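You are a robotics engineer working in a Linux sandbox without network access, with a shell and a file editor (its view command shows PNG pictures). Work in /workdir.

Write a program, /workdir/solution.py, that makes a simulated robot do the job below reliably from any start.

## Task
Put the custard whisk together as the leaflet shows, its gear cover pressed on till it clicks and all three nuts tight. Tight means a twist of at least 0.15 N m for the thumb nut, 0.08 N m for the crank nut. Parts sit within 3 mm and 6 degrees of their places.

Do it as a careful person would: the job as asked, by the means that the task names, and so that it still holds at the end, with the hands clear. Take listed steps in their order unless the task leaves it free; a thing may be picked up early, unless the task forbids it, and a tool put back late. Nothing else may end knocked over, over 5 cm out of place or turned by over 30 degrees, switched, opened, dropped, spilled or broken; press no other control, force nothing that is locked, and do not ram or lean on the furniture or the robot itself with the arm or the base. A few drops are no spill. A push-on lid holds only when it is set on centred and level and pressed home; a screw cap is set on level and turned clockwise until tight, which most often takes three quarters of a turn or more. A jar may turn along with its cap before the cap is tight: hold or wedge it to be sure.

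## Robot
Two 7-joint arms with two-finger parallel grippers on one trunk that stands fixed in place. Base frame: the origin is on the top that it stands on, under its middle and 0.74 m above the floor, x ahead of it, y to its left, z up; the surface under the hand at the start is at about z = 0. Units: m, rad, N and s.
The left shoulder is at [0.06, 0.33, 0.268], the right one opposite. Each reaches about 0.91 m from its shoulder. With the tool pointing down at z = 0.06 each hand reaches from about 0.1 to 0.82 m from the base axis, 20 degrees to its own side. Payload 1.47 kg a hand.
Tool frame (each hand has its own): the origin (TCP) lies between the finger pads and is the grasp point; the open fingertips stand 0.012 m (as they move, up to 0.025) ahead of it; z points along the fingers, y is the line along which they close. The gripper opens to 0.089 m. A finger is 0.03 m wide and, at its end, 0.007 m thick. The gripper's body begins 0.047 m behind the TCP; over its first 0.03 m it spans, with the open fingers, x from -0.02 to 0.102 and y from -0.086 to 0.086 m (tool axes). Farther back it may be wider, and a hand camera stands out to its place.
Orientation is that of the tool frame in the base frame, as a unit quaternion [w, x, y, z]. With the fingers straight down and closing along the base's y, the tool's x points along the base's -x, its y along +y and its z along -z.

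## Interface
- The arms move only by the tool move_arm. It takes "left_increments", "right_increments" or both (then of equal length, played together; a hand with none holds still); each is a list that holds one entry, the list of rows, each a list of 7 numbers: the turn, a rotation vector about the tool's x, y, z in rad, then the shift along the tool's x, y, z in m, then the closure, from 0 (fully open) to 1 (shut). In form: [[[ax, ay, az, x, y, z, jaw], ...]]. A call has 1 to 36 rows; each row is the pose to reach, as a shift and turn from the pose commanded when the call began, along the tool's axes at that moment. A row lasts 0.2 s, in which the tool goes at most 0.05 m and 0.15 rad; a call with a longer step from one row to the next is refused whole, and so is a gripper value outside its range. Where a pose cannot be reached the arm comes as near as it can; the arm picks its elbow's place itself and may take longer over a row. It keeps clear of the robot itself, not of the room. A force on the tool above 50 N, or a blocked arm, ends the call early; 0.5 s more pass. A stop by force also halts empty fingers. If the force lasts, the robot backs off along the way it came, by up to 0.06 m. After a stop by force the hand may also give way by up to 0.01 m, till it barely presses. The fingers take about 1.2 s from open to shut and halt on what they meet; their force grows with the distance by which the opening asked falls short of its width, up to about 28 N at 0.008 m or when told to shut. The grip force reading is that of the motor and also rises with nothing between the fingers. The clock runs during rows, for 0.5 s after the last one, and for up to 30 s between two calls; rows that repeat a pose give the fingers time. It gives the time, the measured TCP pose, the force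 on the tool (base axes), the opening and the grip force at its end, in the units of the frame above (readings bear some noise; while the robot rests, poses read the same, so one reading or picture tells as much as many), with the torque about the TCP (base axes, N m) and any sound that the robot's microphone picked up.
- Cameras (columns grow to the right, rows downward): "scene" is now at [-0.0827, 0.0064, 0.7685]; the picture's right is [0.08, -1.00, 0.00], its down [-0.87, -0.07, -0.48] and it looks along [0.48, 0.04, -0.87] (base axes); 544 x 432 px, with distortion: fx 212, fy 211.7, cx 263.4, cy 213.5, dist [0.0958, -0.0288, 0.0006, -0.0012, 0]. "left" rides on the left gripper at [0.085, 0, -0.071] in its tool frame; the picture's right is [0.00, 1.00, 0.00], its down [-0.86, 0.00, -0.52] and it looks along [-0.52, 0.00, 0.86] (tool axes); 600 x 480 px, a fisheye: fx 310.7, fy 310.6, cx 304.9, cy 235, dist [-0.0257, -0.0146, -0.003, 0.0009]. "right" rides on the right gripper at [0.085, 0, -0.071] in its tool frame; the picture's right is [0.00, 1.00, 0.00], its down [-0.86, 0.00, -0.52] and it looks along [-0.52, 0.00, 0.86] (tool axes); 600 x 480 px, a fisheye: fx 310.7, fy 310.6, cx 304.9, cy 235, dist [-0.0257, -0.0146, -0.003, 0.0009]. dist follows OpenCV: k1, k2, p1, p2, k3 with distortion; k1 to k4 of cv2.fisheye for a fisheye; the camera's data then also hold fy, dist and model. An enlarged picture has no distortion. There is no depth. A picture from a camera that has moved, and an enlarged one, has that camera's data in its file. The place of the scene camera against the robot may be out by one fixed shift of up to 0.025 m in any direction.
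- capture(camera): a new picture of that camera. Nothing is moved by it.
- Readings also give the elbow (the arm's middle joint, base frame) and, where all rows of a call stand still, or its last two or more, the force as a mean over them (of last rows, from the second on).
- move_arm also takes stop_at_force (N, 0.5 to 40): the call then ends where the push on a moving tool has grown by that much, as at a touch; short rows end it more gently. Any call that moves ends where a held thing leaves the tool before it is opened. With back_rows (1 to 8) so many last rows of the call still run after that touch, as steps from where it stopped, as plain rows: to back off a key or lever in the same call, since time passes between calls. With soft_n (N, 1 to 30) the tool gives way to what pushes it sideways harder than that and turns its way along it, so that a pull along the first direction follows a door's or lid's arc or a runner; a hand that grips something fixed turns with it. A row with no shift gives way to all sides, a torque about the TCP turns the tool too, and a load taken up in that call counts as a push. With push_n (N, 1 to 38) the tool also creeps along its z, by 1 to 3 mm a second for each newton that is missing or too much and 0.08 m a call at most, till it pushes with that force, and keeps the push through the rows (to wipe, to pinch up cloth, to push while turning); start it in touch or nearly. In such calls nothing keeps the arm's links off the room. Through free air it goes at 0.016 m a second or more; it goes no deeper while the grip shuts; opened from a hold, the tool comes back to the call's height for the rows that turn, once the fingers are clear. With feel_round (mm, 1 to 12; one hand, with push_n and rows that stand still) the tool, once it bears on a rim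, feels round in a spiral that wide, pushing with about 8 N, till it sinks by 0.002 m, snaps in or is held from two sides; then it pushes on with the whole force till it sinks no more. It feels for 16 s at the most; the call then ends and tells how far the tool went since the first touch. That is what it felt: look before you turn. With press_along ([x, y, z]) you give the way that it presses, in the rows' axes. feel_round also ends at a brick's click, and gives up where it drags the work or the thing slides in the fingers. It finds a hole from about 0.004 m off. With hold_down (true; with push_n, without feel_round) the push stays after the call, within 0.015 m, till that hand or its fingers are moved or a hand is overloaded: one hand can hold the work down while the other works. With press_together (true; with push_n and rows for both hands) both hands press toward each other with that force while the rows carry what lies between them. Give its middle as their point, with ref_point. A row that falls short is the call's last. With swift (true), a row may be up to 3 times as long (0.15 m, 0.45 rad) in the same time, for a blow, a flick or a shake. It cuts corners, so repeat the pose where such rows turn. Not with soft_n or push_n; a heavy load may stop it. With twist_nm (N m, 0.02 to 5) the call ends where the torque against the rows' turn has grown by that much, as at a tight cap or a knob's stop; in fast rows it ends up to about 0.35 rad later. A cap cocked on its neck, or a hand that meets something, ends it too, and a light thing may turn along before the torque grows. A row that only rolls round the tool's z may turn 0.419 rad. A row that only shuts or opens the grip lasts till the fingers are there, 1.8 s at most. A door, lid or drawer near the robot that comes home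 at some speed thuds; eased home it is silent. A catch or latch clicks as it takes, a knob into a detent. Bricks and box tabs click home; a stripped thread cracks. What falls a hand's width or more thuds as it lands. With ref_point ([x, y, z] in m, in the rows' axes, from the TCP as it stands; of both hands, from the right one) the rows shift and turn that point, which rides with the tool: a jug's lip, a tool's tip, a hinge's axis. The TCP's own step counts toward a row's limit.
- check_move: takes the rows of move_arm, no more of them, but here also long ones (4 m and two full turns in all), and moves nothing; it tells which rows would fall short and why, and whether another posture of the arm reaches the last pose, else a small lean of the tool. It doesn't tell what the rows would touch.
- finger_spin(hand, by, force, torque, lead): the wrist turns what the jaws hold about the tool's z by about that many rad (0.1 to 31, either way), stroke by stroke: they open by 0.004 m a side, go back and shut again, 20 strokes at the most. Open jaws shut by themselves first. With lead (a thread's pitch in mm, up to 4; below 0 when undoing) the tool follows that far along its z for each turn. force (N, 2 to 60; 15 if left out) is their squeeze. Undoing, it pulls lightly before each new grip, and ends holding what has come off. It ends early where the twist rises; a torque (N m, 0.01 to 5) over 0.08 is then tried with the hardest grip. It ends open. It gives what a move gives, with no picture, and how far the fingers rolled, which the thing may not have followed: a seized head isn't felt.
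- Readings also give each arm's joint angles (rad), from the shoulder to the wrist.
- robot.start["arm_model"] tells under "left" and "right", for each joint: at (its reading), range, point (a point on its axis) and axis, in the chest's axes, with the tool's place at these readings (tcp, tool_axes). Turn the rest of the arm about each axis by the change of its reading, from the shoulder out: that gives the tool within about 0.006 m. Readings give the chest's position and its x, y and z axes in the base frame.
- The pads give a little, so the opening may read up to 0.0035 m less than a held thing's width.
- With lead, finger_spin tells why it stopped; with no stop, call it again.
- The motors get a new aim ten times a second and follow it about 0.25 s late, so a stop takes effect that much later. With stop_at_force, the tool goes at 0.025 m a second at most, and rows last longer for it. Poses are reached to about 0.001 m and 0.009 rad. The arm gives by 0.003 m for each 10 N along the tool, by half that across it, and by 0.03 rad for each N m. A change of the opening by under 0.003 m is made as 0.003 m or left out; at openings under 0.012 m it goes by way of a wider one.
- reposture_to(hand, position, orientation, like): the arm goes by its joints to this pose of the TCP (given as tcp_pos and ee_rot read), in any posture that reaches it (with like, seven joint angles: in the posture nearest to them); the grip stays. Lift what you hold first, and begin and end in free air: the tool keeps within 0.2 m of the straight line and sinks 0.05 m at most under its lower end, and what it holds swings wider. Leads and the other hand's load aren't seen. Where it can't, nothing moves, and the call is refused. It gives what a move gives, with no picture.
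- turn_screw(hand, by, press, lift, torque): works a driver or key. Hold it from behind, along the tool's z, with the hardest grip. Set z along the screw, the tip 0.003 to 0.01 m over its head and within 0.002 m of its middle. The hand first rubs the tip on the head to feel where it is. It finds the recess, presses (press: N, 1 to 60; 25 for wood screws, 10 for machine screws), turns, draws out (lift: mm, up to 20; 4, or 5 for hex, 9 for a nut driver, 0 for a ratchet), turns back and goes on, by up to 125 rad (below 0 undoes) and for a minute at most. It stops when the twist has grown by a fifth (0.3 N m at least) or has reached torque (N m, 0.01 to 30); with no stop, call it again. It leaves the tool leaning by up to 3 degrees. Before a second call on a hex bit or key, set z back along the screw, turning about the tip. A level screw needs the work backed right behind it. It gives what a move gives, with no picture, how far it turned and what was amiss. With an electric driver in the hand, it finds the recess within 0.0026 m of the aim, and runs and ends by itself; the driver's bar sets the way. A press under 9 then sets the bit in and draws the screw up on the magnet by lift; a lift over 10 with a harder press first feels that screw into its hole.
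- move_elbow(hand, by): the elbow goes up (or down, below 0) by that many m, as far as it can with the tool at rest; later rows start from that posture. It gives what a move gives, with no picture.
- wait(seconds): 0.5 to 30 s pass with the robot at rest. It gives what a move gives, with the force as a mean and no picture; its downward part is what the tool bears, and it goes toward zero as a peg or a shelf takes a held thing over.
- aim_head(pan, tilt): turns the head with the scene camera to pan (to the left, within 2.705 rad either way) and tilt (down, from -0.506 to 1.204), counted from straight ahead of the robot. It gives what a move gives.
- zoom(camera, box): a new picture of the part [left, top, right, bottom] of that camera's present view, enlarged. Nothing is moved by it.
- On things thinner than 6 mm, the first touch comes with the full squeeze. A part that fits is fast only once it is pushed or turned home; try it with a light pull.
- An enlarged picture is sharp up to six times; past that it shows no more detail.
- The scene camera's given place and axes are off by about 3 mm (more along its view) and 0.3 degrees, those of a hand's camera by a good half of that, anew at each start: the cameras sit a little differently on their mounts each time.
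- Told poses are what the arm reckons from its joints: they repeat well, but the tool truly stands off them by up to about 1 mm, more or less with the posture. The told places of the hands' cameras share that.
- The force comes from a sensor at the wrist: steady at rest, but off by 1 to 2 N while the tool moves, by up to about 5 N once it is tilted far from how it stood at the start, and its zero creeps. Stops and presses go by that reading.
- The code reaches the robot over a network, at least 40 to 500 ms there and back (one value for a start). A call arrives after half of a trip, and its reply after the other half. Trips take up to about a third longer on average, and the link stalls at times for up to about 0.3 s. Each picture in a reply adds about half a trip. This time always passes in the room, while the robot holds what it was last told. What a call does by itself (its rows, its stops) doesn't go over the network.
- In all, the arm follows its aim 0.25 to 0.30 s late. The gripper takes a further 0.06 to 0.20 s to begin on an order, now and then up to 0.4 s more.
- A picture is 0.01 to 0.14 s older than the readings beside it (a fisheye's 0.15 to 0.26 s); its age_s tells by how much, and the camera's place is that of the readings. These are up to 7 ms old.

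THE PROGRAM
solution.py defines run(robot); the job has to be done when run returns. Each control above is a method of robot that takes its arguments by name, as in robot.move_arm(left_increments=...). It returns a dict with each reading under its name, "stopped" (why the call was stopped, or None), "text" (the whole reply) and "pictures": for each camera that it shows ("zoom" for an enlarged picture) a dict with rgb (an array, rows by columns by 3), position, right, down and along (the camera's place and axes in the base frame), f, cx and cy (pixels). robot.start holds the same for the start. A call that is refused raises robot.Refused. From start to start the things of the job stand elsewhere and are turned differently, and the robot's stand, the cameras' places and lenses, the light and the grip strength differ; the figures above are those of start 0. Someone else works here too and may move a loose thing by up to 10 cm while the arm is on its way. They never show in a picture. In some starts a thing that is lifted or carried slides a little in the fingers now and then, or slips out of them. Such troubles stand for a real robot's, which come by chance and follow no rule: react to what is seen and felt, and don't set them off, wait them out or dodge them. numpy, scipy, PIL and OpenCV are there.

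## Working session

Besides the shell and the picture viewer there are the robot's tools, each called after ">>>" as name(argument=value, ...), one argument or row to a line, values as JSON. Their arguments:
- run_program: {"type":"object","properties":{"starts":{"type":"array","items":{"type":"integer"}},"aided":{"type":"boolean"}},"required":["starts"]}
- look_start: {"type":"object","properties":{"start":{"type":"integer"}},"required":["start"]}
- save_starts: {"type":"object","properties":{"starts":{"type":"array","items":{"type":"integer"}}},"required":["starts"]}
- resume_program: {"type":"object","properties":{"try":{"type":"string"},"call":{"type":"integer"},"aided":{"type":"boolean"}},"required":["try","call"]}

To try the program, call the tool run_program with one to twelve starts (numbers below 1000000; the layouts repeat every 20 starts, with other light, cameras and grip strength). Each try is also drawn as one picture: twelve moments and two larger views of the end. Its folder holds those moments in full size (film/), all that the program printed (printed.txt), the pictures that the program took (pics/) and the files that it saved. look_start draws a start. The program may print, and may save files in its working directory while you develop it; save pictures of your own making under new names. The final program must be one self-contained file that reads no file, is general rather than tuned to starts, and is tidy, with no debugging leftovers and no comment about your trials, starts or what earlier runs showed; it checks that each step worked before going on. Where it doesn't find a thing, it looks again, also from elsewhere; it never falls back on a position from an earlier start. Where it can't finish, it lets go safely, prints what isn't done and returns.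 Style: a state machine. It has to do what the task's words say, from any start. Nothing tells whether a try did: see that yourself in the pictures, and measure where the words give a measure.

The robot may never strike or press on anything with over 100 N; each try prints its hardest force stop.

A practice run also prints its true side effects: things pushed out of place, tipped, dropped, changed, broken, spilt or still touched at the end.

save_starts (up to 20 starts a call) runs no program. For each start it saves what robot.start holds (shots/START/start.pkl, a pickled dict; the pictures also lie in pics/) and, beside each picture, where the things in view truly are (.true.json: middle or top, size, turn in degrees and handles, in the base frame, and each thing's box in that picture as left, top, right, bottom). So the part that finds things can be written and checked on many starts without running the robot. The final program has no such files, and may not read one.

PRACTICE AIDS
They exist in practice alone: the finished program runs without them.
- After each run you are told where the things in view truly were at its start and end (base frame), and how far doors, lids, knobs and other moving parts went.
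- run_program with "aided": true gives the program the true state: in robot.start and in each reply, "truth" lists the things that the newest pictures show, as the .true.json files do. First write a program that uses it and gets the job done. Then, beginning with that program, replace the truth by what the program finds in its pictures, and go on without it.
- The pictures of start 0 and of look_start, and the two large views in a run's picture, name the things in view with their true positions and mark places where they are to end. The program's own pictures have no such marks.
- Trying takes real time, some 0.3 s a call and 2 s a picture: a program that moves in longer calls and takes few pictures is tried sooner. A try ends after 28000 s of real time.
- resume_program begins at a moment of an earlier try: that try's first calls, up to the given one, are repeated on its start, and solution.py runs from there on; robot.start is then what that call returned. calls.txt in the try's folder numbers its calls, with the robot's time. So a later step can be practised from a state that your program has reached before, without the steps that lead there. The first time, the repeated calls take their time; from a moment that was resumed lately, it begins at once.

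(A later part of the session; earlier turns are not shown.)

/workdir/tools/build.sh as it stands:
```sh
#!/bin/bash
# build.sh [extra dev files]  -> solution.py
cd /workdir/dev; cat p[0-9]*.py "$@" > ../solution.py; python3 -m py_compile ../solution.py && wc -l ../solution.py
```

```bash
cd /workdir && ls && wc -l dev/p*.py && cat tools/final.sh tools/dev.sh
```

```text
__pycache__
dev
pics
runs
shots
solution.py
start0
tools
v
   127 dev/p0_head.py
   123 dev/p1_shape.py
   174 dev/p1b_parts.py
   236 dev/p2_vision.py
   233 dev/p3_arm.py
   370 dev/p4_table.py
   422 dev/p5_plan.py
   673 dev/p6_job.py
  2358 total
#!/bin/bash
cd /workdir; cat dev/p[0-9]*.py | grep -v '# DEV$' > ${1:-solution.py}; python3 -m py_compile ${1:-solution.py} && wc -l ${1:-solution.py}; grep -n -E 'say\(|note\(|TAG|SPIN_BY|traceback' ${1:-solution.py}
#!/bin/bash
# dev.sh 'python options'  -> dev build of solution.py
cd /workdir; tools/build.sh shim.py x_run.py >/dev/null; python3 - "$1" <<'F'
import sys; s=open('solution.py').read(); open('solution.py','w').write(s.replace('#OPTIONS',sys.argv[1]))
F
python3 -m py_compile solution.py; wc -l solution.py
```

```bash
cd /workdir && cat dev/p0_head.py dev/p1_shape.py dev/p1b_parts.py
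```

```text
"""Assembles the custard whisk with two arms.

Each part is found by its colour, measured by fitting its edges in the hand cameras' pictures, stood
upright if need be, measured again in the fingers and set in its place by sight and touch.
"""
import itertools
from contextlib import suppress
from dataclasses import dataclass, field
from functools import lru_cache

import cv2
import numpy as np
from scipy.spatial import ConvexHull, cKDTree
from scipy.spatial.transform import Rotation

MM = 1e-3
DEG = np.pi / 180
EX, EY, EZ = np.eye(3)


class Trouble(Exception):
    """A step did not work; the state machine decides what to do about it."""


class OutOfReach(Trouble):
    """An arm has no way to a pose; it is still in free air."""


# ---------------------------------------------------------------------------------------------
# Rigid motions (4 x 4 matrices)
# ---------------------------------------------------------------------------------------------

def unit(v):
    return v / (np.linalg.norm(v, axis=-1, keepdims=True) + 1e-12)


def norm(v):
    return float(np.linalg.norm(v))


def wrap(angle, period=2 * np.pi):
    return (angle + period / 2) % period - period / 2


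def turn(rotvec):
    pose = np.eye(4)
    pose[:3, :3] = cv2.Rodrigues(np.array(rotvec, float))[0]
    return pose


def shift(vector):
    pose = np.eye(4)
    pose[:3, 3] = vector
    return pose


def spin(angle):
    return turn(EZ * angle)


def frame(x, y, z, position):
    return shift(position) @ turn(Rotation.from_matrix(np.c_[x, y, z]).as_rotvec())


def placed(pose, position):
    pose = pose.copy()
    pose[:3, 3] = position
    return pose


def inverse(pose):
    result = np.eye(4)
    result[:3, :3] = pose[:3, :3].T
    result[:3, 3] = -pose[:3, :3].T @ pose[:3, 3]
    return result


def apply(pose, points):
    return np.asarray(points) @ pose[:3, :3].T + pose[:3, 3]


def rotvec_of(pose):
    sine = np.array([pose[2, 1] - pose[1, 2], pose[0, 2] - pose[2, 0], pose[1, 0] - pose[0, 1]]) / 2
    cosine = (pose[0, 0] + pose[1, 1] + pose[2, 2] - 1) / 2
    if cosine < -0.99:
        return Rotation.from_matrix(pose[:3, :3]).as_rotvec()
    return sine / (norm(sine) + 1e-15) * np.arctan2(norm(sine), cosine)


def angle_between(a, b):
    return float(np.arctan2(norm(np.cross(a, b)), np.dot(a, b)))


def swing(a, b):
    """The rotation vector of the least turn that takes direction a to direction b."""
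    axis = np.cross(a, b)
    if norm(axis) < 1e-9:
        axis = np.cross(a, EX if abs(a[0]) < 0.9 else EY)
    return unit(axis) * angle_between(a, b)


def tilt_of(pose):
    return angle_between(pose[:3, 2], EZ)


def yaw_of(pose):
    level = turn(swing(pose[:3, 2], EZ)) @ pose
    return float(np.arctan2(level[1, 0], level[0, 0]))


def heading(angle):
    return np.array([np.cos(angle), np.sin(angle), 0.0])


def gap_between(a, b):
    """Distance and angle between two poses."""
    return norm(a[:3, 3] - b[:3, 3]), norm(rotvec_of(inverse(a) @ b))


FINGERS_DOWN = np.diag([-1.0, 1.0, -1.0, 1.0])


def tool_pose(position, yaw=0.0, pitch=0.0):
    """The tool pointing down; with pitch, its fingers lean away from the camera's side."""
    return shift(position) @ spin(yaw) @ FINGERS_DOWN @ turn(-EY * pitch)


# ---------------------------------------------------------------------------------------------
# Shapes: the edges that a camera sees of a part, and the convex lumps that hide them
# ---------------------------------------------------------------------------------------------

def circle(radius, z, count=32, phase=0.0, at=(0.0, 0.0)):
    angles = phase + np.arange(count) * 2 * np.pi / count
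    return np.c_[at[0] + radius * np.cos(angles), at[1] + radius * np.sin(angles), np.full(count, z)]


def hexagon(across_flats, z, phase=0.0):
    return circle(across_flats / np.sqrt(3), z, 6, phase)


def rectangle(x0, x1, y0, y1, z):
    return np.array([[x0, y0, z], [x1, y0, z], [x1, y1, z], [x0, y1, z]], float)


def lathe(profile, count=32, at=(0.0, 0.0)):
    return [circle(radius, z, count, at=at) for radius, z in profile]


def block(x0, x1, y0, y1, z0, z1):
    return [rectangle(x0, x1, y0, y1, z0), rectangle(x0, x1, y0, y1, z1)]


def wire(a, b, radius):
    along = shift(a) @ turn(swing(EZ, np.subtract(b, a)))
    return [apply(along, circle(radius, z, 14)) for z in (0, norm(np.subtract(b, a)))]


class Shape:
    """Made of lofts (stacks of convex loops) and rims (lines on a face), given in mm."""

    def __init__(self, lofts, rims=(), hidden=(), spacing=0.8, walls=()):
        self.recipe = lofts, rims, hidden
        rows = [row for loops in lofts for row in self.loft_edges(loops)]
        for loop, normal in rims:
            rows.append((loop, np.roll(loop, -1, 0), *[np.tile(normal, (len(loop), 1))] * 2))
        a, b, self.face_a, self.face_b = (np.concatenate(column) for column in zip(*rows))
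        self.ends = np.stack([a, b], 1) * MM
        cosine = (self.face_a * self.face_b).sum(1)
        self.sharp = (cosine < np.cos(28 * DEG)) | (np.arange(len(a)) >= len(a) - sum(len(r[0]) for r in rims))
        length = np.linalg.norm(b - a, axis=1)
        count = np.ceil(length / spacing).astype(int)
        self.edge = np.repeat(np.arange(len(a)), count)
        self.share = np.concatenate([(np.arange(n) + 0.5) / n for n in count])[:, None]
        self.points = (a[self.edge] * (1 - self.share) + b[self.edge] * self.share) * MM
        self.tangents = unit(b - a)[self.edge]
        self.lengths = (length / np.maximum(count, 1))[self.edge]
        self.lumps = [np.vstack(loops[i:i + 2]) * MM
                      for loops in (*lofts, *hidden) for i in range(len(loops) - 1)]
        planes = [np.unique(ConvexHull(lump).equations.round(6), axis=0) for lump in self.lumps]
        self.planes = np.vstack(planes).astype(np.float32)
        self.first_plane = np.cumsum([0] + [len(p) for p in planes[:-1]])
        corners = np.vstack(self.lumps)
        self.corners = corners[ConvexHull(corners).vertices]
        self.middle = (corners.min(0) + corners.max(0)) / 2
        self.radius = float(np.linalg.norm(self.corners - self.middle, axis=1).max())
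        bulkiest = max(self.lumps, key=lambda lump: ConvexHull(lump).volume)
        self.core = bulkiest.mean(0) + (bulkiest - bulkiest.mean(0)) * np.resize([0.5, 0.8, 0.7], len(bulkiest))[:, None]
        outline = np.vstack([self.points, corners, np.reshape(walls, (-1, 3)) * MM])
        self.skin = outline[np.unique(np.rint(outline / (3 * MM)), axis=0, return_index=True)[1]]
        self.templates = {}

    @staticmethod
    def loft_edges(loops):
        up = unit(loops[-1].mean(0) - loops[0].mean(0))
        faces = [np.tile(-up, (len(loops[0]), 1))]
        for low, high in zip(loops, loops[1:]):
            faces.append(unit(np.cross(np.roll(low, -1, 0) - low, high - low)))
            yield low, high, np.roll(faces[-1], 1, 0), faces[-1]
        faces.append(-faces[0])
        for loop, below, above in zip(loops, faces, faces[1:]):
            yield loop, np.roll(loop, -1, 0), below, above

    def distance(self, points):
        """About how near the nearest of the points comes to the shape; below zero, it is inside."""
        height = np.asarray(points, np.float32) @ self.planes[:, :3].T + self.planes[:, 3]
        return float(np.maximum.reduceat(height, self.first_plane, 1).min())

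    def hides(self, points, eye):
        """Which of the points this shape hides from the eye (all in the shape's frame)."""
        points = np.asarray(points, np.float32).reshape(-1, 3)
        height = points @ self.planes[:, :3].T + self.planes[:, 3]
        rate = (self.planes[:, :3] @ eye + self.planes[:, 3]).astype(np.float32) - height
        crossing = -height / np.where(np.abs(rate) < 1e-9, 1e-9, rate)
        enter = np.maximum.reduceat(np.where(rate < 0, crossing, 0), self.first_plane, 1)
        leave = np.minimum.reduceat(np.where(rate >= 0, crossing, 1), self.first_plane, 1)
        return (np.maximum(enter, 0) < np.minimum(leave, 1)).any(1)

    def seen_from(self, eye, most=700):
        """Indices of the edge points that the eye sees, and the length of edge (mm) that each stands for."""
        sight = eye - self.ends.mean(1)
        front_a, front_b = (self.face_a * sight).sum(1) > 0, (self.face_b * sight).sum(1) > 0
        weight = np.where(front_a != front_b, 1.0, 0.6 * (self.sharp & front_a))[self.edge]
        weight *= self.lengths * np.linalg.norm(np.cross(self.tangents, unit(eye - self.points)), axis=1)
        total = np.cumsum(weight)
        index, count = np.unique(np.searchsorted(total, (np.arange(most) + 0.5) / most * total[-1]),
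                                 return_counts=True)
        outward = unit(self.face_a + self.face_b)[self.edge[index]]
        free = ~self.hides(self.points[index] + 0.12 * MM * outward, eye)
        return index[free], count[free] * total[-1] / most

    def template(self, direction):
        """A few edge points as seen from afar in about this direction."""
        key = tuple(np.round(direction * 5).astype(int))
        if key not in self.templates:
            index, weight = self.seen_from(self.middle + 0.25 * unit(np.array(key, float)), 220)
            self.templates[key] = self.points[index] - self.middle, self.tangents[index], weight / weight.sum()
        return self.templates[key]


def joined(parts):
    """One shape of several, each at its pose."""
    lofts, rims, hidden = [], [], []
    for shape, pose in parts:
        pose = placed(pose, pose[:3, 3] / MM)
        lofts += [[apply(pose, loop) for loop in loops] for loops in shape.recipe[0]]
        rims += [(apply(pose, loop), pose[:3, :3] @ normal) for loop, normal in shape.recipe[1]]
        hidden += [[apply(pose, loop) for loop in loops] for loops in shape.recipe[2]]
    return Shape(lofts, rims, hidden)


# ---------------------------------------------------------------------------------------------
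# The gripper
# ---------------------------------------------------------------------------------------------

WIDEST = 88.8 * MM


def tip_reach(opening):
    """How far the fingertips stand ahead of the TCP; they swing forward on their links as they shut."""
    return np.sqrt((55 * MM) ** 2 - (opening / 2 - 9 * MM) ** 2) - 30.7 * MM


@lru_cache(None)
def hand_boxes(opening):
    """The hand at an opening (mm) as boxes in the tool's frame: x0, x1, y0, y1, z0, z1 in mm."""
    y, z = opening / 2, tip_reach(opening * MM) / MM
    finger = [(-15, 15, y, y + 8.5, z - 14, z), (-15, 15, y, y + 13, z - 38, z - 14),
              (-17, 17, y + 2, y + 24, z - 51, z - 38), (-20, 20, y + 4, y + 36, z - 75, z - 51)]
    other = [(x0, x1, -y1, -y0, z0, z1) for x0, x1, y0, y1, z0, z1 in finger]
    body = [(-21, 21, -62, 62, -77, -47), (-40, 40, -66, 66, -150, -77), (40, 104, -46, 46, -150, -52),
            (-46, 46, -46, 46, -260, -150)]
    return np.array(finger + other + body, float)


@lru_cache(None)
def hand_points(opening):
    low, high = hand_boxes(opening)[:, None, ::2], hand_boxes(opening)[:, None, 1::2]
    return (low + (high - low) * np.array(list(itertools.product((0, 0.5, 1), repeat=3)))).reshape(-1, 3) * MM


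@lru_cache(None)
def hand_shape(opening):
    return Shape([block(*(box + [-1, 1, -1, 1, -1, 1])) for box in hand_boxes(opening)[:10]], spacing=100)


def finger_outline():
    """The open fingers' outline as the hand's camera sees it."""
    lines = [((-13.56, 44.4, -22), (-13.56, 44.49, 9)), ((-12, 44.4, 9.57), (12, 44.4, 9.71)),
             ((15, 52.47, -3), (15, 52.43, 9)), ((15, 47.5, 10.37), (15, 50.5, 10.37)),
             ((15, 53.42, -23), (15, 53.37, -8))]
    rims = [(np.array(line) * [1, side, 1], unit(EX - EZ)) for line in lines for side in (1, -1)]
    return Shape([], rims, [block(-1, 1, -1, 1, 20, 22)], spacing=0.3)


# ---------------------------------------------------------------------------------------------
# The whisk's parts and what else stands on the table (mm; z up from each thing's underside)
# ---------------------------------------------------------------------------------------------

def teeth(root, count, phase):
    def section(z, share, tip):
        side = np.array([[root - 1, 1.63 * share, z], [root + 2.6, 1.63 * share, z], [tip, 0.63 * share, z]])
        return np.vstack([side * [1, -1, 1], side[::-1]])

    tooth = [section(0, 0.37, root + 4.55), section(2, 1, root + 5.05),
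             section(10, 1, root + 5.05), section(12, 0.37, root + 4.55)]
    return [[apply(spin(phase + k * 2 * np.pi / count), loop) for loop in tooth] for k in range(count)]


def nut_shape(radius, boss, height):
    profile = [(boss, 0), (boss, 5.2), (radius, 5.9), (radius, height - 0.7), (radius - 0.8, height)]
    return Shape([lathe(profile)], [(circle(3.3, height), EZ), (circle(3.3, 0), -EZ)])


def beater_shape():
    loop = [(3, 24), (13, 25.3), (19.5, 32.3), (19.5, 50), (13, 60), (3, 64)]
    wires = [wire(*[heading(angle) * radius + EZ * z for radius, z in ends], 1.25)
             for angle in np.radians([45, 135, 225, 315]) for ends in zip(loop, loop[1:])]
    return Shape([lathe([(3, 0), (3.95, 1.2), (3.95, 85.5)], 24), SQUARE_TIP, *wires])


def bridge_shape():
    holes = [(circle(radius, z, at=(side * x, 0)), EZ)
             for radius, x, z in ((3.2, STUD_X, 10), (4.17, SOCKET_X, 14)) for side in (1, -1)]
    return Shape([block(-105, 105, -29, 29, 0, 10), block(-55.3, 55.3, -26, 26, 10, 14),
                  lathe([(4, 14), (4, 48.3)], 24), lathe([(3, 48.3), (3, 60.8), (2, 62.3)], 24)], holes)


def jar_shape():
    lofts, rims = [], [(circle(68.7, LUG_TOP, 72), EZ)]
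    for side in (1, -1):
        lofts += [block(*sorted((side * 68, side * 101.8)), -13.75, 13.75, 66.5, LUG_TOP),
                  lathe([(3, LUG_TOP), (3, 103.5), (2, 105)], 24, (side * STUD_X, 0)),
                  lathe([(9.9, SOCKET_FLOOR), (9.9, SOCKET_TOP)], at=(side * SOCKET_X, 0))]
        rims.append((circle(7.4, SOCKET_TOP, at=(side * SOCKET_X, 0)), EZ))
    ring = [[apply(spin(k * np.pi / 10), loop) for loop in block(65, 68.4, -10.8, 10.8, 65, LUG_TOP - 0.5)]
            for k in range(20)]
    return Shape(lofts, rims, ring, walls=[circle(68.5, z, 72) for z in (2, 18, 34, 50)])


def leaflet_shape():
    """A sheet that leans back on a prop; its origin is the middle of its lower edge."""
    def on_sheet(*points):
        return np.array([[up * np.cos(62 * DEG), across, up * np.sin(62 * DEG)] for across, up in points])

    lines = [on_sheet((-202, up), (202, up)) for up in (8, 98, 188)]
    lines += [on_sheet((across, low), (across, high)) for across, low, high in
              ((-202, 8, 278), (-101, 98, 278), (-50.5, 8, 98), (0, 98, 278), (101, 8, 278), (202, 8, 278))]
    body = [rectangle(1, 193, -210, 210, 0), rectangle(142, 146, -210, 210, 265)]
    return Shape([body], [(line, np.array([-0.883, 0, 0.469])) for line in lines], spacing=3)


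STUD_X, SOCKET_X, LUG_TOP, SOCKET_TOP, SOCKET_FLOOR = 88, 37.5, 81.5, 28.5, 10.5
SQUARE_TIP = [circle(3.93, 85.5, 4), circle(3.93, 98, 4), circle(1.63, 102, 4)]
HEX_HEAD = [hexagon(14, 23), hexagon(14, 33.5), hexagon(11.8, 35)]
SHELF = block(-300, 0, -900, 900, 615, 900)
SHAPES = {
    "jar": jar_shape(),
    "beater": beater_shape(),
    "bridge": bridge_shape(),
    "thumb nut": nut_shape(12.3, 7.75, 18),
    "crank nut": nut_shape(11.3, 7.95, 16),
    "small gear": Shape([lathe([(12, 0), (12, 12)]), *teeth(12, 12, 15 * DEG)], [(circle(4.3, 12, 4), EZ)]),
    "large gear": Shape([lathe([(19.5, 0), (19.5, 12)]), lathe([(10, 12), (10, 23)]), HEX_HEAD, *teeth(19.5, 18, 0)]),
    "cover": Shape([block(-59.1, 59.1, -29, 29, 0, 25)], [(circle(10.55, 25), EZ)]),
    "crank": Shape([[hexagon(24.2, 0), hexagon(24.2, 12)], block(10, 62, -6.3, 6.3, 0, 8),
                    lathe([(5.8, 8), (10.4, 16), (10.4, 36), (7, 40)], at=(54, 0))],
                   [(hexagon(14.6, 12), EZ), (hexagon(14.6, 0), -EZ)]),
    "board": Shape([block(-120, 120, -135, 135, 0, 10)], spacing=3),
    "leaflet": leaflet_shape(),
    "wall": Shape([block(0, 50, -900, 900, 0, 615), SHELF], spacing=1000),
    "arm base": Shape([lathe([(65, 0), (65, 12)], 16), lathe([(52, 12), (52, 200)], 16),
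                       lathe([(62, 200), (62, 300)], 16)], spacing=8),
    "mast": Shape([lathe([(50, 0), (50, 70)], 16), block(-110, 55, -45, 55, 70, 150),
                   lathe([(30, 150), (30, 300)], 12, (-50, 0))], spacing=8),
    "block": Shape([block(-20, 20, -65, 65, 0, 18)], [(circle(4.3, 18, at=(0, y)), EZ) for y in (45, -45)]),
}


def rests(azimuths, *bases, period=360):
    """Orientations: each base one, turned round the vertical in so many steps."""
    return [spin(k * period * DEG / azimuths) @ base for base in bases for k in range(azimuths)]


def leaning(tilts, rolls=(0,), step=20):
    """Orientations of a round part whose axis leans by these angles, to any side."""
    return [pose for tilt in tilts for pose in rests(max(1, round(360 * np.sin(tilt * DEG) / step)),
                                                     *[turn(EY * tilt * DEG) @ spin(roll * DEG) for roll in rolls])]


@dataclass
class Kind:
    """What there is to know of a loose part to find it.

    spread: the size of its patch of colour. slack: how far its middle may be from that patch's.
    rests: the ways in which it may lie. sure: the least score of a true fit, seen from close by."""
    count: int
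    tint: str
    spread: float
    slack: float
    rests: list
    sure: float = 0.33


NUT_RESTS = leaning((0, 20, 40, 62, 90, 115, 140, 160, 180))
ON_EDGE, ON_END = turn(EX * np.pi / 2), turn(EY * np.pi / 2)
KINDS = {
    "bridge": Kind(1, "red", 40 * MM, 60 * MM, rests(72, np.eye(4), period=180), 0.5),
    "large gear": Kind(1, "yellow", 12 * MM, 10 * MM, leaning((0, 14, 28, 45, 120), (0, 6.7, 13.3), 16)),
    "cover": Kind(1, "blue", 22 * MM, 30 * MM, rests(45, np.eye(4), ON_END, period=180), 0.4),
    "crank": Kind(1, "dark", 7 * MM, 40 * MM, rests(45, np.eye(4), ON_EDGE, ON_EDGE.T, turn(EY * 153 * DEG))),
    "crank nut": Kind(1, "yellow", 7 * MM, 9 * MM, NUT_RESTS),
    "thumb nut": Kind(2, "dark", 7 * MM, 9 * MM, NUT_RESTS),
    "beater": Kind(2, "busy", 12 * MM, 25 * MM, leaning((0,), (0, 22, 45, 67)) + leaning((12, 25, 45), (0,), 8)
                   + leaning((70, 92, 114), (0, 45), 6)),
    "small gear": Kind(2, "busy", 9 * MM, 12 * MM, leaning((0, 15, 30, 45, 90), (0, 7.5, 15, 22.5), 16)),
}
KEYS = {
    "beater": Shape([SQUARE_TIP], spacing=0.2),
    "small gear": Shape([], [(circle(4.3, 12, 4), EZ)], [lathe([(12, 0), (12, 12)])], spacing=0.2),
    "large gear": Shape([HEX_HEAD], hidden=[lathe([(4, 35), (4, 44)])], spacing=0.3),
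    "cover": Shape([], [(circle(10.55, 25), EZ), (circle(10.55, 23), -EZ)], [block(-1, 1, -1, 1, 23, 25)], spacing=0.5),
}
```

```bash
cd /workdir && cat dev/p2_vision.py dev/p3_arm.py
```

```text
# ---------------------------------------------------------------------------------------------
# Pictures, and fitting a shape's edges to them
# ---------------------------------------------------------------------------------------------

class View:
    """A picture without distortion and its camera's pose (x right, y down, z along the view)."""

    def __init__(self, rgb, camera, focal, centre, blockers=(), white=None):
        self.rgb, self.camera, self.focal, self.centre = rgb, camera, focal, np.array(centre, float)
        self.blockers, self.white = list(blockers), white
        self.maps = {}

    def behind(self, blockers):
        """The same picture, with more shapes that may stand in the way."""
        view = View(self.rgb, self.camera, self.focal, self.centre, self.blockers + blockers, self.white)
        view.maps = self.maps
        return view

    @property
    def eye(self):
        return self.camera[:3, 3]

    def project(self, points):
        local = apply(inverse(self.camera), points)
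        depth = np.maximum(local[..., 2:], 1e-3)
        return self.centre + self.focal * local[..., :2] / depth, depth[..., 0]

    def ray(self, pixels):
        flat = (np.asarray(pixels, float) - self.centre) / self.focal
        return unit(np.concatenate([flat, np.ones_like(flat[..., :1])], -1) @ self.camera[:3, :3].T)

    def on_plane(self, pixels, height):
        ray = self.ray(pixels)
        return self.eye + ray * (height - self.eye[2]) / np.minimum(ray[..., 2:], -1e-3)

    def inside(self, pixels, border=3):
        return ((pixels > border) & (pixels < np.array(self.rgb.shape[1::-1]) - 1 - border)).all(-1)

    def sees(self, points):
        free = self.inside(self.project(points)[0])
        for shape, pose in self.blockers:
            middle = apply(pose, shape.middle) - self.eye
            near = free & (np.linalg.norm(np.cross(unit(points - self.eye), middle), axis=1) < shape.radius)
            if near.any():
                local = inverse(pose)
                free[near] = ~shape.hides(apply(local, points[near]), apply(local, self.eye))
        return free

    def tensor(self, blur):
        """The colour gradient's outer product at each pixel."""
        if blur not in self.maps:
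            image = cv2.GaussianBlur(np.log(self.rgb.astype(np.float32) + 20), (0, 0), blur)
            gx, gy = (cv2.Sobel(image, cv2.CV_32F, *order, scale=blur / 8) for order in ((1, 0), (0, 1)))
            self.maps[blur] = np.dstack([(gx * gx).mean(2), (gx * gy).mean(2), (gy * gy).mean(2)])
        return self.maps[blur]

    def silhouette(self, shapes):
        mask = np.zeros(self.rgb.shape[:2], np.uint8)
        for shape, pose in shapes:
            for lump in shape.lumps if len(shape.lumps) < 11 else [shape.corners]:
                pixels = np.clip(self.project(apply(pose, lump))[0], -2e4, 2e4)
                cv2.fillConvexPoly(mask, cv2.convexHull(pixels.astype(np.int32)), 1)
        return mask

    def chroma(self):
        """Each pixel's red and blue against its green, and its green, as logarithms."""
        red, green, blue = cv2.split(np.log(cv2.GaussianBlur(self.rgb.astype(np.float32), (0, 0), 1.2) + 4))
        return red - green, blue - green, green

    def tint(self, name):
        """From 0 to 1, where the picture has this colour; busy is where edges run in all directions."""
        if name not in self.maps:
            warm, cool, light = self.chroma()
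            warm, cool = warm - self.white[0], cool - self.white[1]
            per_mm = MM * self.focal / self.eye[2]
            small = cv2.resize(light, None, fx=0.25 / per_mm, fy=0.25 / per_mm, interpolation=cv2.INTER_AREA)
            low, high = (cv2.resize(cv2.morphologyEx(small, way, np.ones((11, 11))), light.shape[::-1])
                         for way in (cv2.MORPH_OPEN, cv2.MORPH_CLOSE))
            glare = light > np.maximum(np.log(232), low + 0.12)
            light -= high
            red = warm > 0.7
            yellow = ~red & (cool < np.clip(-0.3 - 2 * warm, -0.9, -0.3)) | glare
            dark = (light < -0.7) & (cool > -0.2) & (warm < 0.2)
            tensor = self.tensor(1.1)
            tensor = tensor / (tensor[..., :1] + tensor[..., 2:] + 0.045 ** 2)
            xx, xy, yy = cv2.split(cv2.GaussianBlur(tensor, (0, 0), min(3 * per_mm, 8)))
            tints = {"red": red, "yellow": yellow, "dark": dark, "blue": ~dark & (cool - warm > 0.08),
                     "ivory": (light > -0.4) & (np.abs(warm) < 0.1) & (np.abs(cool) < 0.15),
                     "wood": ~red & ~yellow & (warm > 0.1) & (cool < -0.2),
                     "busy": np.clip(5 * (xx + yy - np.hypot(xx - yy, 2 * xy)) - 0.15, 0, 1)}
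            self.maps.update({key: tint.astype(np.float32) for key, tint in tints.items()})
        return self.maps[name]

    def aimed(self, point, reach, size):
        """The part of the picture round a point, as a camera aimed at that point would take it."""
        camera = placed(turn(swing(self.camera[:3, 2], point - self.eye)) @ self.camera, self.eye)
        view = View(None, camera, size / 2 * norm(point - self.eye) / reach, [size / 2] * 2, self.blockers, self.white)
        grid = np.dstack(np.meshgrid(np.arange(size), np.arange(size)))
        pixels = self.project(self.eye + view.ray(grid))[0].astype(np.float32)
        shrink = np.linalg.norm(pixels[size // 2, size // 2 + 1] - pixels[size // 2, size // 2])
        rgb = cv2.GaussianBlur(self.rgb, (0, 0), max(0.4 * shrink, 0.3))
        view.rgb = cv2.remap(rgb, pixels, None, cv2.INTER_LINEAR, borderMode=cv2.BORDER_REPLICATE)
        return view


def edge_strength(tensor, nx, ny):
    """The gradient across an edge with this normal, less that along it."""
    xx, xy, yy = tensor[..., 0], tensor[..., 1], tensor[..., 2]
    across = np.maximum(xx * nx * nx + 2 * xy * nx * ny + yy * ny * ny, 0)
    return np.sqrt(across) - 1.3 * np.sqrt(np.maximum(xx + yy - across, 0))


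def match_edges(view, pixels, normals, reach):
    """For each pixel, the offset along its normal to the likeliest edge, and how clear that edge is."""
    blur = 1.1 if reach < 5 else 1.8 if reach < 12 else 3.0
    step = 0.6 * blur
    offsets = np.arange(-int(reach / step) - 1, int(reach / step) + 2) * step
    line = (pixels[:, None] + offsets[None, :, None] * normals[:, None]).astype(np.float32)
    tangent = (normals[:, None, ::-1] * [1, -1] * 1.5 * blur).astype(np.float32)
    tensor = sum(cv2.remap(view.tensor(blur), line + k * tangent, None, cv2.INTER_LINEAR) for k in (-1, 0, 1)) / 3
    strength = edge_strength(tensor, normals[:, :1], normals[:, 1:])
    left, middle, right = strength[:, :-2], strength[:, 1:-1], strength[:, 2:]
    clear = np.where((middle >= left) & (middle > right) & (middle > 0.004), middle / (np.abs(middle) + 0.02), 0)
    best = (clear * np.exp(-1.2 * (offsets[1:-1] / reach) ** 2)).argmax(1)
    rows = np.arange(len(best))
    left, middle, right = left[rows, best], middle[rows, best], right[rows, best]
    finer = 0.5 * (left - right) / np.minimum(left + right - 2 * middle, -1e-9)
    return offsets[best + 1] + np.clip(finer, -0.5, 0.5) * step, clear[rows, best]


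@dataclass
class Fit:
    pose: np.ndarray
    scores: np.ndarray
    lengths: np.ndarray
    slips: np.ndarray

    @property
    def score(self):
        """The share of the edges in sight that were found."""
        return float(np.average(self.scores, weights=self.lengths + 1e-6))

    @property
    def support(self):
        """The length of edge found, less a toll on that looked for; this ranks poses of one part."""
        return float(np.mean(self.lengths * (self.scores - 0.25)))


def visible_edges(shape, pose, view, most, least=0.3):
    index, weight = shape.seen_from(apply(inverse(pose), view.eye), most)
    free = view.sees(apply(pose, shape.points[index]))
    length = max(weight[free].sum(), least * weight.sum(), 1e-9)
    return index[free], weight[free] / length, length


def edge_normals(view, points, tangents):
    pixels, depth = view.project(points)
    along = unit(view.project(points + 0.1 * MM * tangents)[0] - pixels)
    return pixels, along[:, ::-1] * [1, -1], depth


def fit_edges(shape, pose, views, reach, loose, axes=np.eye(3), play=0.01 * MM, most=600, least=0.3):
    """Moves the shape until its edges lie on those in the views.

    reach: how far off the first pose may be. loose: the spread allowed round it, as shift and turn (one value
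    or three, along the given axes). play: how far each view's camera may stand off its told place.
    most: the number of edge points to try. least: the share of the edges that must be in sight for a full score.
    """
    first, count = pose, 6 + 2 * len(views)
    spread = np.r_[np.ones(3) * loose[0], np.ones(3) * loose[1]]
    prior = np.zeros((count, count))
    prior[:6, :6] = np.kron(np.eye(2), axes) @ np.diag(spread ** -2) @ np.kron(np.eye(2), axes).T
    prior[6:, 6:] = np.eye(count - 6) * play ** -2
    slips, scores = np.zeros((len(views), 2)), np.zeros(len(views))
    for stage, share in enumerate((1, 1, 0.7, 0.5, 0.35, 0.25, 0.15, 0.1, 0, 0)):
        if stage % 3 == 0:
            seen = [visible_edges(shape, pose, view, most, least) for view in views]
        pivot = apply(pose, shape.middle)
        terms = []
        for k, (view, (index, weight, _)) in enumerate(zip(views, seen)):
            if len(index) < 5:
                scores[k] = 0.0
                continue
            points = apply(pose, shape.points[index])
            pixels, normals, depth = edge_normals(view, points, shape.tangents[index] @ pose[:3, :3].T)
            scale = view.focal / depth
            window = max(share * reach * scale.mean(), 2.2, 0.25 * MM * scale.mean())
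            offset, clear = match_edges(view, pixels + slips[k] * scale.mean(), normals, window)
            scores[k] = float(weight @ (clear * np.exp(-(offset / window / 0.55) ** 2)))
            slope = (pixels - view.centre) / view.focal
            push = np.c_[normals, -(normals * slope).sum(1)] @ view.camera[:3, :3].T
            jacobian = np.zeros((len(index), count))
            jacobian[:, :6] = np.c_[push, np.cross(points - pivot, push)]
            jacobian[:, 6 + 2 * k:8 + 2 * k] = normals
            terms.append((jacobian, offset / scale, weight * clear, 0.35 * window / scale.mean()))
        state = np.r_[pivot - apply(first, shape.middle), rotvec_of(pose @ first.T), slips.ravel()]
        step = np.zeros(count)
        for _ in range(4):
            hessian, gradient = prior.copy(), -prior @ state
            for jacobian, offset, weight, noise in terms:
                weight = 60 * weight / (noise ** 2 + (offset - jacobian @ step) ** 2)
                hessian += jacobian.T @ (jacobian * weight[:, None])
                gradient += jacobian.T @ (offset * weight)
            step = np.linalg.solve(hessian, gradient)
        pose = shift(pivot + step[:3]) @ turn(step[3:6]) @ shift(-pivot) @ pose
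        slips += step[6:].reshape(-1, 2)
    return Fit(pose, scores, np.array([length for _, _, length in seen]), slips)


def stitched(left, right):
    """One wide picture from two enlarged ones that were taken from the same place."""
    spans = [(np.array([[0, 0], view.rgb.shape[1::-1]]) - view.centre) * left.focal / view.focal for view in (left, right)]
    low = np.array([spans[0][0, 0], max(span[0, 1] for span in spans)])
    size = (np.array([spans[1][1, 0], min(span[1, 1] for span in spans)]) - low - 1).astype(int)
    halves = []
    for view in (left, right):
        scale = left.focal / view.focal
        halves.append(cv2.warpAffine(view.rgb, np.c_[np.eye(2) * scale, -low - view.centre * scale], tuple(size)))
    first, last = int(spans[1][0, 0] - low[0]) + 3, int(spans[0][1, 0] - low[0]) - 3
    gain = np.sqrt(halves[1][:, first:last].mean((0, 1)) / halves[0][:, first:last].mean((0, 1)))
    share = np.clip((np.arange(size[0]) - first) / (last - first), 0, 1)[None, :, None]
    rgb = np.clip(halves[0] * gain * (1 - share) + halves[1] / gain * share, 0, 255).astype(np.uint8)
    return View(rgb, left.camera, left.focal, -low, left.blockers, left.white)


def table_colour(views):
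    """The bare table's chroma: that of the bluer half of what the views show of the work area."""
    samples = []
    for view in views:
        pixels = view.project(GRID[::3, ::3].reshape(-1, 3))[0]
        columns, rows = pixels[view.inside(pixels)].astype(int).T
        samples.append(np.c_[tuple(plane[rows, columns] for plane in view.chroma()[:2])])
    samples = np.vstack(samples)
    return np.median(samples[samples[:, 1] > np.percentile(samples[:, 1], 45)], axis=0)


# ---------------------------------------------------------------------------------------------
# Arms
# ---------------------------------------------------------------------------------------------

class Kinematics:
    """The arm's joints, to foresee which poses it reaches and which way its wrist has to turn."""

    def __init__(self, start, side):
        model = start["arm_model"][side]
        chest = shift(start["chest position"])
        self.at = np.array(model["at"])
        self.limits = np.array(model["range"])
        self.points = apply(chest, model["point"])
        self.axes = unit(np.array(model["axis"]))
        self.tool = chest @ frame(*model["tool_axes"], model["tcp"])
        self.shoulder = self.points[1]

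    def chain(self, joints):
        """The tool's pose, and each joint's point and axis."""
        rot, offset = np.eye(3), np.zeros(3)
        points, axes = np.empty((7, 3)), np.empty((7, 3))
        for i in range(7):
            points[i], axes[i] = rot @ self.points[i] + offset, rot @ self.axes[i]
            rot = rot @ cv2.Rodrigues(self.axes[i] * (joints[i] - self.at[i]))[0]
            offset = points[i] - rot @ self.points[i]
        pose = np.eye(4)
        pose[:3, :3] = rot
        return placed(pose, offset) @ self.tool, points, axes

    def follow(self, pose, joints, rounds=8):
        """Joints for a pose near the given joints' own, with the elbow drawn upright; None if there are none."""
        joints = np.array(joints, float)
        for _ in range(rounds):
            tool, points, axes = self.chain(joints)
            error = np.r_[pose[:3, 3] - tool[:3, 3], 0.3 * rotvec_of(pose @ tool.T)]
            jacobian = np.vstack([np.cross(axes, tool[:3, 3] - points).T, 0.3 * axes.T])
            solve = jacobian.T @ np.linalg.inv(jacobian @ jacobian.T + 1e-4 * np.eye(6))
            wish = np.zeros(7)
            wish[2] = -0.5 * joints[2]
            step = solve @ error + wish - solve @ (jacobian @ wish)
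            joints += step * min(1.0, 0.6 / (np.abs(step).max() + 1e-9))
            if norm(error) < 2e-3 and np.abs(step).max() < 0.03:
                break
        return joints if norm(error) < 5e-3 else None

    def posture(self, pose):
        """The arm's natural joints for a pose, or None."""
        wrist = pose[:3, 3] - 0.25 * pose[:3, 2] - self.shoulder
        joints = np.array([self.axes[0][2] * np.arctan2(wrist[1], wrist[0]), -0.3, 0, 2.4, 0, 1.0, 0])
        tool, _, axes = self.chain(joints)
        aligned = turn(swing(tool[:3, 2], pose[:3, 2])) @ tool
        joints[6] = rotvec_of(pose @ aligned.T) @ pose[:3, 2] * np.sign(axes[6] @ tool[:3, 2])
        joints = self.follow(pose, joints, 25)
        return None if joints is None else np.r_[joints[:6], wrap(joints[6])]

    def margin(self, joints):
        """How far the nearest joint is from its limit."""
        if joints is None:
            return -1.0
        return float(np.minimum(joints - self.limits[:, 0], self.limits[:, 1] - joints).min())


def glide(start, goal, step=0.04, roll=0.0, round_about=None):
    """Poses from start to goal, straight or round a vertical axis; lean and roll change evenly."""
    leans = [swing(-EZ, pose[:3, 2]) for pose in (start, goal)]
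    yaws = [yaw_of(turn(-lean) @ pose @ FINGERS_DOWN) for lean, pose in zip(leans, (start, goal))]
    rolled = roll + wrap(yaws[1] - yaws[0] - roll)
    swept = np.hypot(rolled, norm(leans[1] - leans[0]))
    shares = np.linspace(0, 1, 30)[:, None]
    track = start[:3, 3] + (goal[:3, 3] - start[:3, 3]) * shares
    if round_about is not None:
        ends = np.log([complex(*(pose[:2, 3] - round_about[:2])) for pose in (start, goal)])
        arc = np.exp(ends[0] + (ends[1] - ends[0]) * shares[:, 0])
        track[:, :2] = round_about[:2] + np.c_[arc.real, arc.imag]
    length = 29 * np.linalg.norm(np.diff(track, axis=0), axis=1).max()
    count = int(np.ceil(max(length / step, swept / min(0.13, step * 6), 1)))
    return [shift([np.interp(s, shares[:, 0], column) for column in track.T])
            @ turn(leans[0] + (leans[1] - leans[0]) * s) @ spin(yaws[0] + rolled * s) @ FINGERS_DOWN
            for s in np.arange(1, count + 1) / count]


def camera_pose(picture):
    return frame(picture["right"], picture["down"], picture["along"], picture["position"])


GIVE = 0.4 * MM  # how far the arm yields to each newton


class Arm:
    """One arm with its gripper and camera.

    aim: its commanded pose, as nearly as that can be told. load, grip: the part that it holds, and the pose of
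    that in the tool's frame. sounds: what was heard as it moved. refused: poses that it failed to get to.
    hopeless: no other posture would have helped with the last of those."""

    def __init__(self, robot, side):
        self.robot, self.side = robot, side
        self.kinematics = Kinematics(robot.start, side)
        self.lens = robot.start["pictures"][side]
        self.sounds, self.refused, self.hopeless = "", [], False
        self.read(robot.start)
        self.mount = self.told_mount = inverse(self.pose) @ camera_pose(self.lens)
        self.asked = min(self.opening, WIDEST)
        self.white = self.load = self.grip = None

    def read(self, reply):
        w, x, y, z = reply[self.side + "_ee_rot"]
        self.pose = shift(reply[self.side + "_tcp_pos"]) @ turn(Rotation.from_quat([x, y, z, w]).as_rotvec())
        self.joints = np.array(reply[self.side + "_joint angles"])
        self.opening = reply[self.side + "_opening"]
        self.sounds += str(reply.get("heard") or "")
        self.aim = self.pose
        return reply

    @property
    def place(self):
        return self.pose[:3, 3].copy()

    @property
    def burden(self):
        """Points of the held part in the tool's frame."""
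        return apply(self.grip, self.load.shape.skin[::3]) if self.load else np.zeros((0, 3))

    def rows(self, poses):
        closure = float(np.clip(1 - self.asked / WIDEST, 0, 1))
        rows, rotvec = [], np.zeros(3)
        for pose in poses:
            step = inverse(self.aim) @ pose
            short = rotvec_of(step)
            rotvec = min(short, short - 2 * np.pi * unit(short), key=lambda option: norm(option - rotvec))
            rows.append([*map(float, rotvec), *map(float, step[:3, 3]), closure])
        return {self.side + "_increments": [rows]}

    def reaches(self, path, then=()):
        """Asks whether the arm can go along a path, and on through some more poses."""
        rows = path[::-(len(path) // 30 + 1)][::-1] + list(then)
        verdict = self.robot.check_move(**self.rows(rows))["text"]
        self.hopeless = "no clear posture" in verdict
        return "fall short" not in verdict

    def play(self, poses, **options):
        """One call, whatever comes of it."""
        if max(np.divide(gap_between(self.aim, poses[0]), (0.049, 0.148))) > 1:
            poses = glide(self.aim, poses[0])[:-1] + poses
        reply = self.read(self.robot.move_arm(**self.rows(poses[:36]), **options))
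        if reply["stopped"]:
            return reply
        if "push_n" in options:
            self.aim = shift(-GIVE * np.array(reply[self.side + "_ft_force"])) @ self.pose
        elif gap_between(self.pose, poses[-1])[0] < 2.5 * MM:
            self.aim = placed(self.pose, 0.7 * poses[-1][:3, 3] + 0.3 * self.place)
        return reply

    def follow(self, poses, **options):
        """Goes through poses in free air."""
        for first in range(0, len(poses), 20):
            part = poses[first:first + 20]
            stopped = self.play(part, **options)["stopped"]
            distance, angle = gap_between(self.pose, part[-1])
            if stopped or distance > 12 * MM or angle > 4 * DEG:
                if self.load is None:
                    self.refused.append(poses[-1])
                raise Trouble(f"the {self.side} arm did not get where it was sent ({stopped})")

    def settle(self, pose, within=0.8 * MM):
        """Goes to a pose close by, and once more if the joints' play has left it too far off."""
        self.follow(glide(self.aim, pose, 5 * MM) + [pose], stop_at_force=8)
        if gap_between(self.pose, pose)[0] > within:
            self.follow([pose, pose])

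    def feel(self, pose, force, step=2 * MM):
        """Goes slowly to a pose close by, or till it touches."""
        step = max(step, gap_between(self.aim, pose)[0] / 32)
        return self.play(glide(self.aim, pose, step) + [pose], stop_at_force=force)

    def take_posture(self, joints):
        pose = self.kinematics.chain(joints)[0]
        x, y, z, w = Rotation.from_matrix(pose[:3, :3]).as_quat().tolist()
        if self.read(self.robot.reposture_to(hand=self.side, position=pose[:3, 3].tolist(), orientation=[w, x, y, z],
                                             like=joints.tolist()))["stopped"]:
            raise Trouble(f"the {self.side} arm was stopped")

    def spin(self, angle, **options):
        """Turns a nut stroke by stroke; tells why that stopped early, if it did."""
        options = {name: float(value) for name, value in options.items()}
        return self.read(self.robot.finger_spin(hand=self.side, by=float(angle), **options))["stopped"] or ""

    def set_opening(self, width):
        self.asked = width
        self.play([self.aim])

    def pixel_of(self, points):
        """Where points show in the hand camera's whole picture."""
        local = apply(inverse(self.pose @ self.mount), points)
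        angle = np.arctan2(np.linalg.norm(local[..., :2], axis=-1), local[..., 2])[..., None]
        bent = angle * (1 + self.lens["dist"][0] * angle ** 2 + self.lens["dist"][1] * angle ** 4)
        return np.array([self.lens["cx"], self.lens["cy"]]) + self.lens["f"] * bent * unit(local[..., :2])

    def picture(self, box):
        shot = self.robot.zoom(camera=self.side, box=[int(side) for side in box])["pictures"]["zoom"]
        self.pose = placed(camera_pose(shot) @ inverse(self.told_mount), self.place)
        return View(shot["rgb"], self.pose @ self.mount, shot["f"], (shot["cx"], shot["cy"]),
                    [(hand_shape(round(self.opening / MM)), self.pose)], self.white)

    def picture_of(self, points, border=8 * MM):
        """An enlarged picture that takes in these points."""
        pixels = self.pixel_of(np.vstack([np.reshape(points, (-1, 3)) + border * way for way in (*np.eye(3), *-np.eye(3))]))
        size = np.array(self.lens["rgb"].shape[1::-1])
        pixels = np.clip(pixels, 0, size)
        half = np.minimum(max(np.ptp(pixels, axis=0).max(), 100), size) / 2
        middle = np.clip((pixels.min(0) + pixels.max(0)) / 2, half, size - half)
        return self.picture([*(middle - half), *(middle + half)])

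    def calibrate(self):
        """Finds how the camera really sits on the hand, by the outline of the open fingers."""
        views = []
        for box in ([110, 270, 230, 410], [385, 270, 505, 410]):
            view = self.picture(box)
            grey = cv2.GaussianBlur(view.rgb, (0, 0), 1).max(2)
            dark, light = np.percentile(grey, (20, 70))
            outline = np.interp(grey, (0.65 * dark + 0.35 * light, 0.35 * dark + 0.65 * light + 1), (0, 200))
            views.append(View(np.dstack([outline] * 3), view.camera, view.focal, view.centre))
        pose = self.pose
        for reach in (6 * MM, 1.5 * MM):
            fit = fit_edges(finger_outline(), pose, views, reach, (4 * MM, 0.15 * DEG))
            pose = fit.pose
        note("fingers", Fit(inverse(self.pose) @ pose, fit.scores, fit.lengths, fit.slips))  # DEV
        if fit.scores.min() < 0.35:
            return False
        self.mount = inverse(pose) @ self.pose @ self.mount
        return True
```

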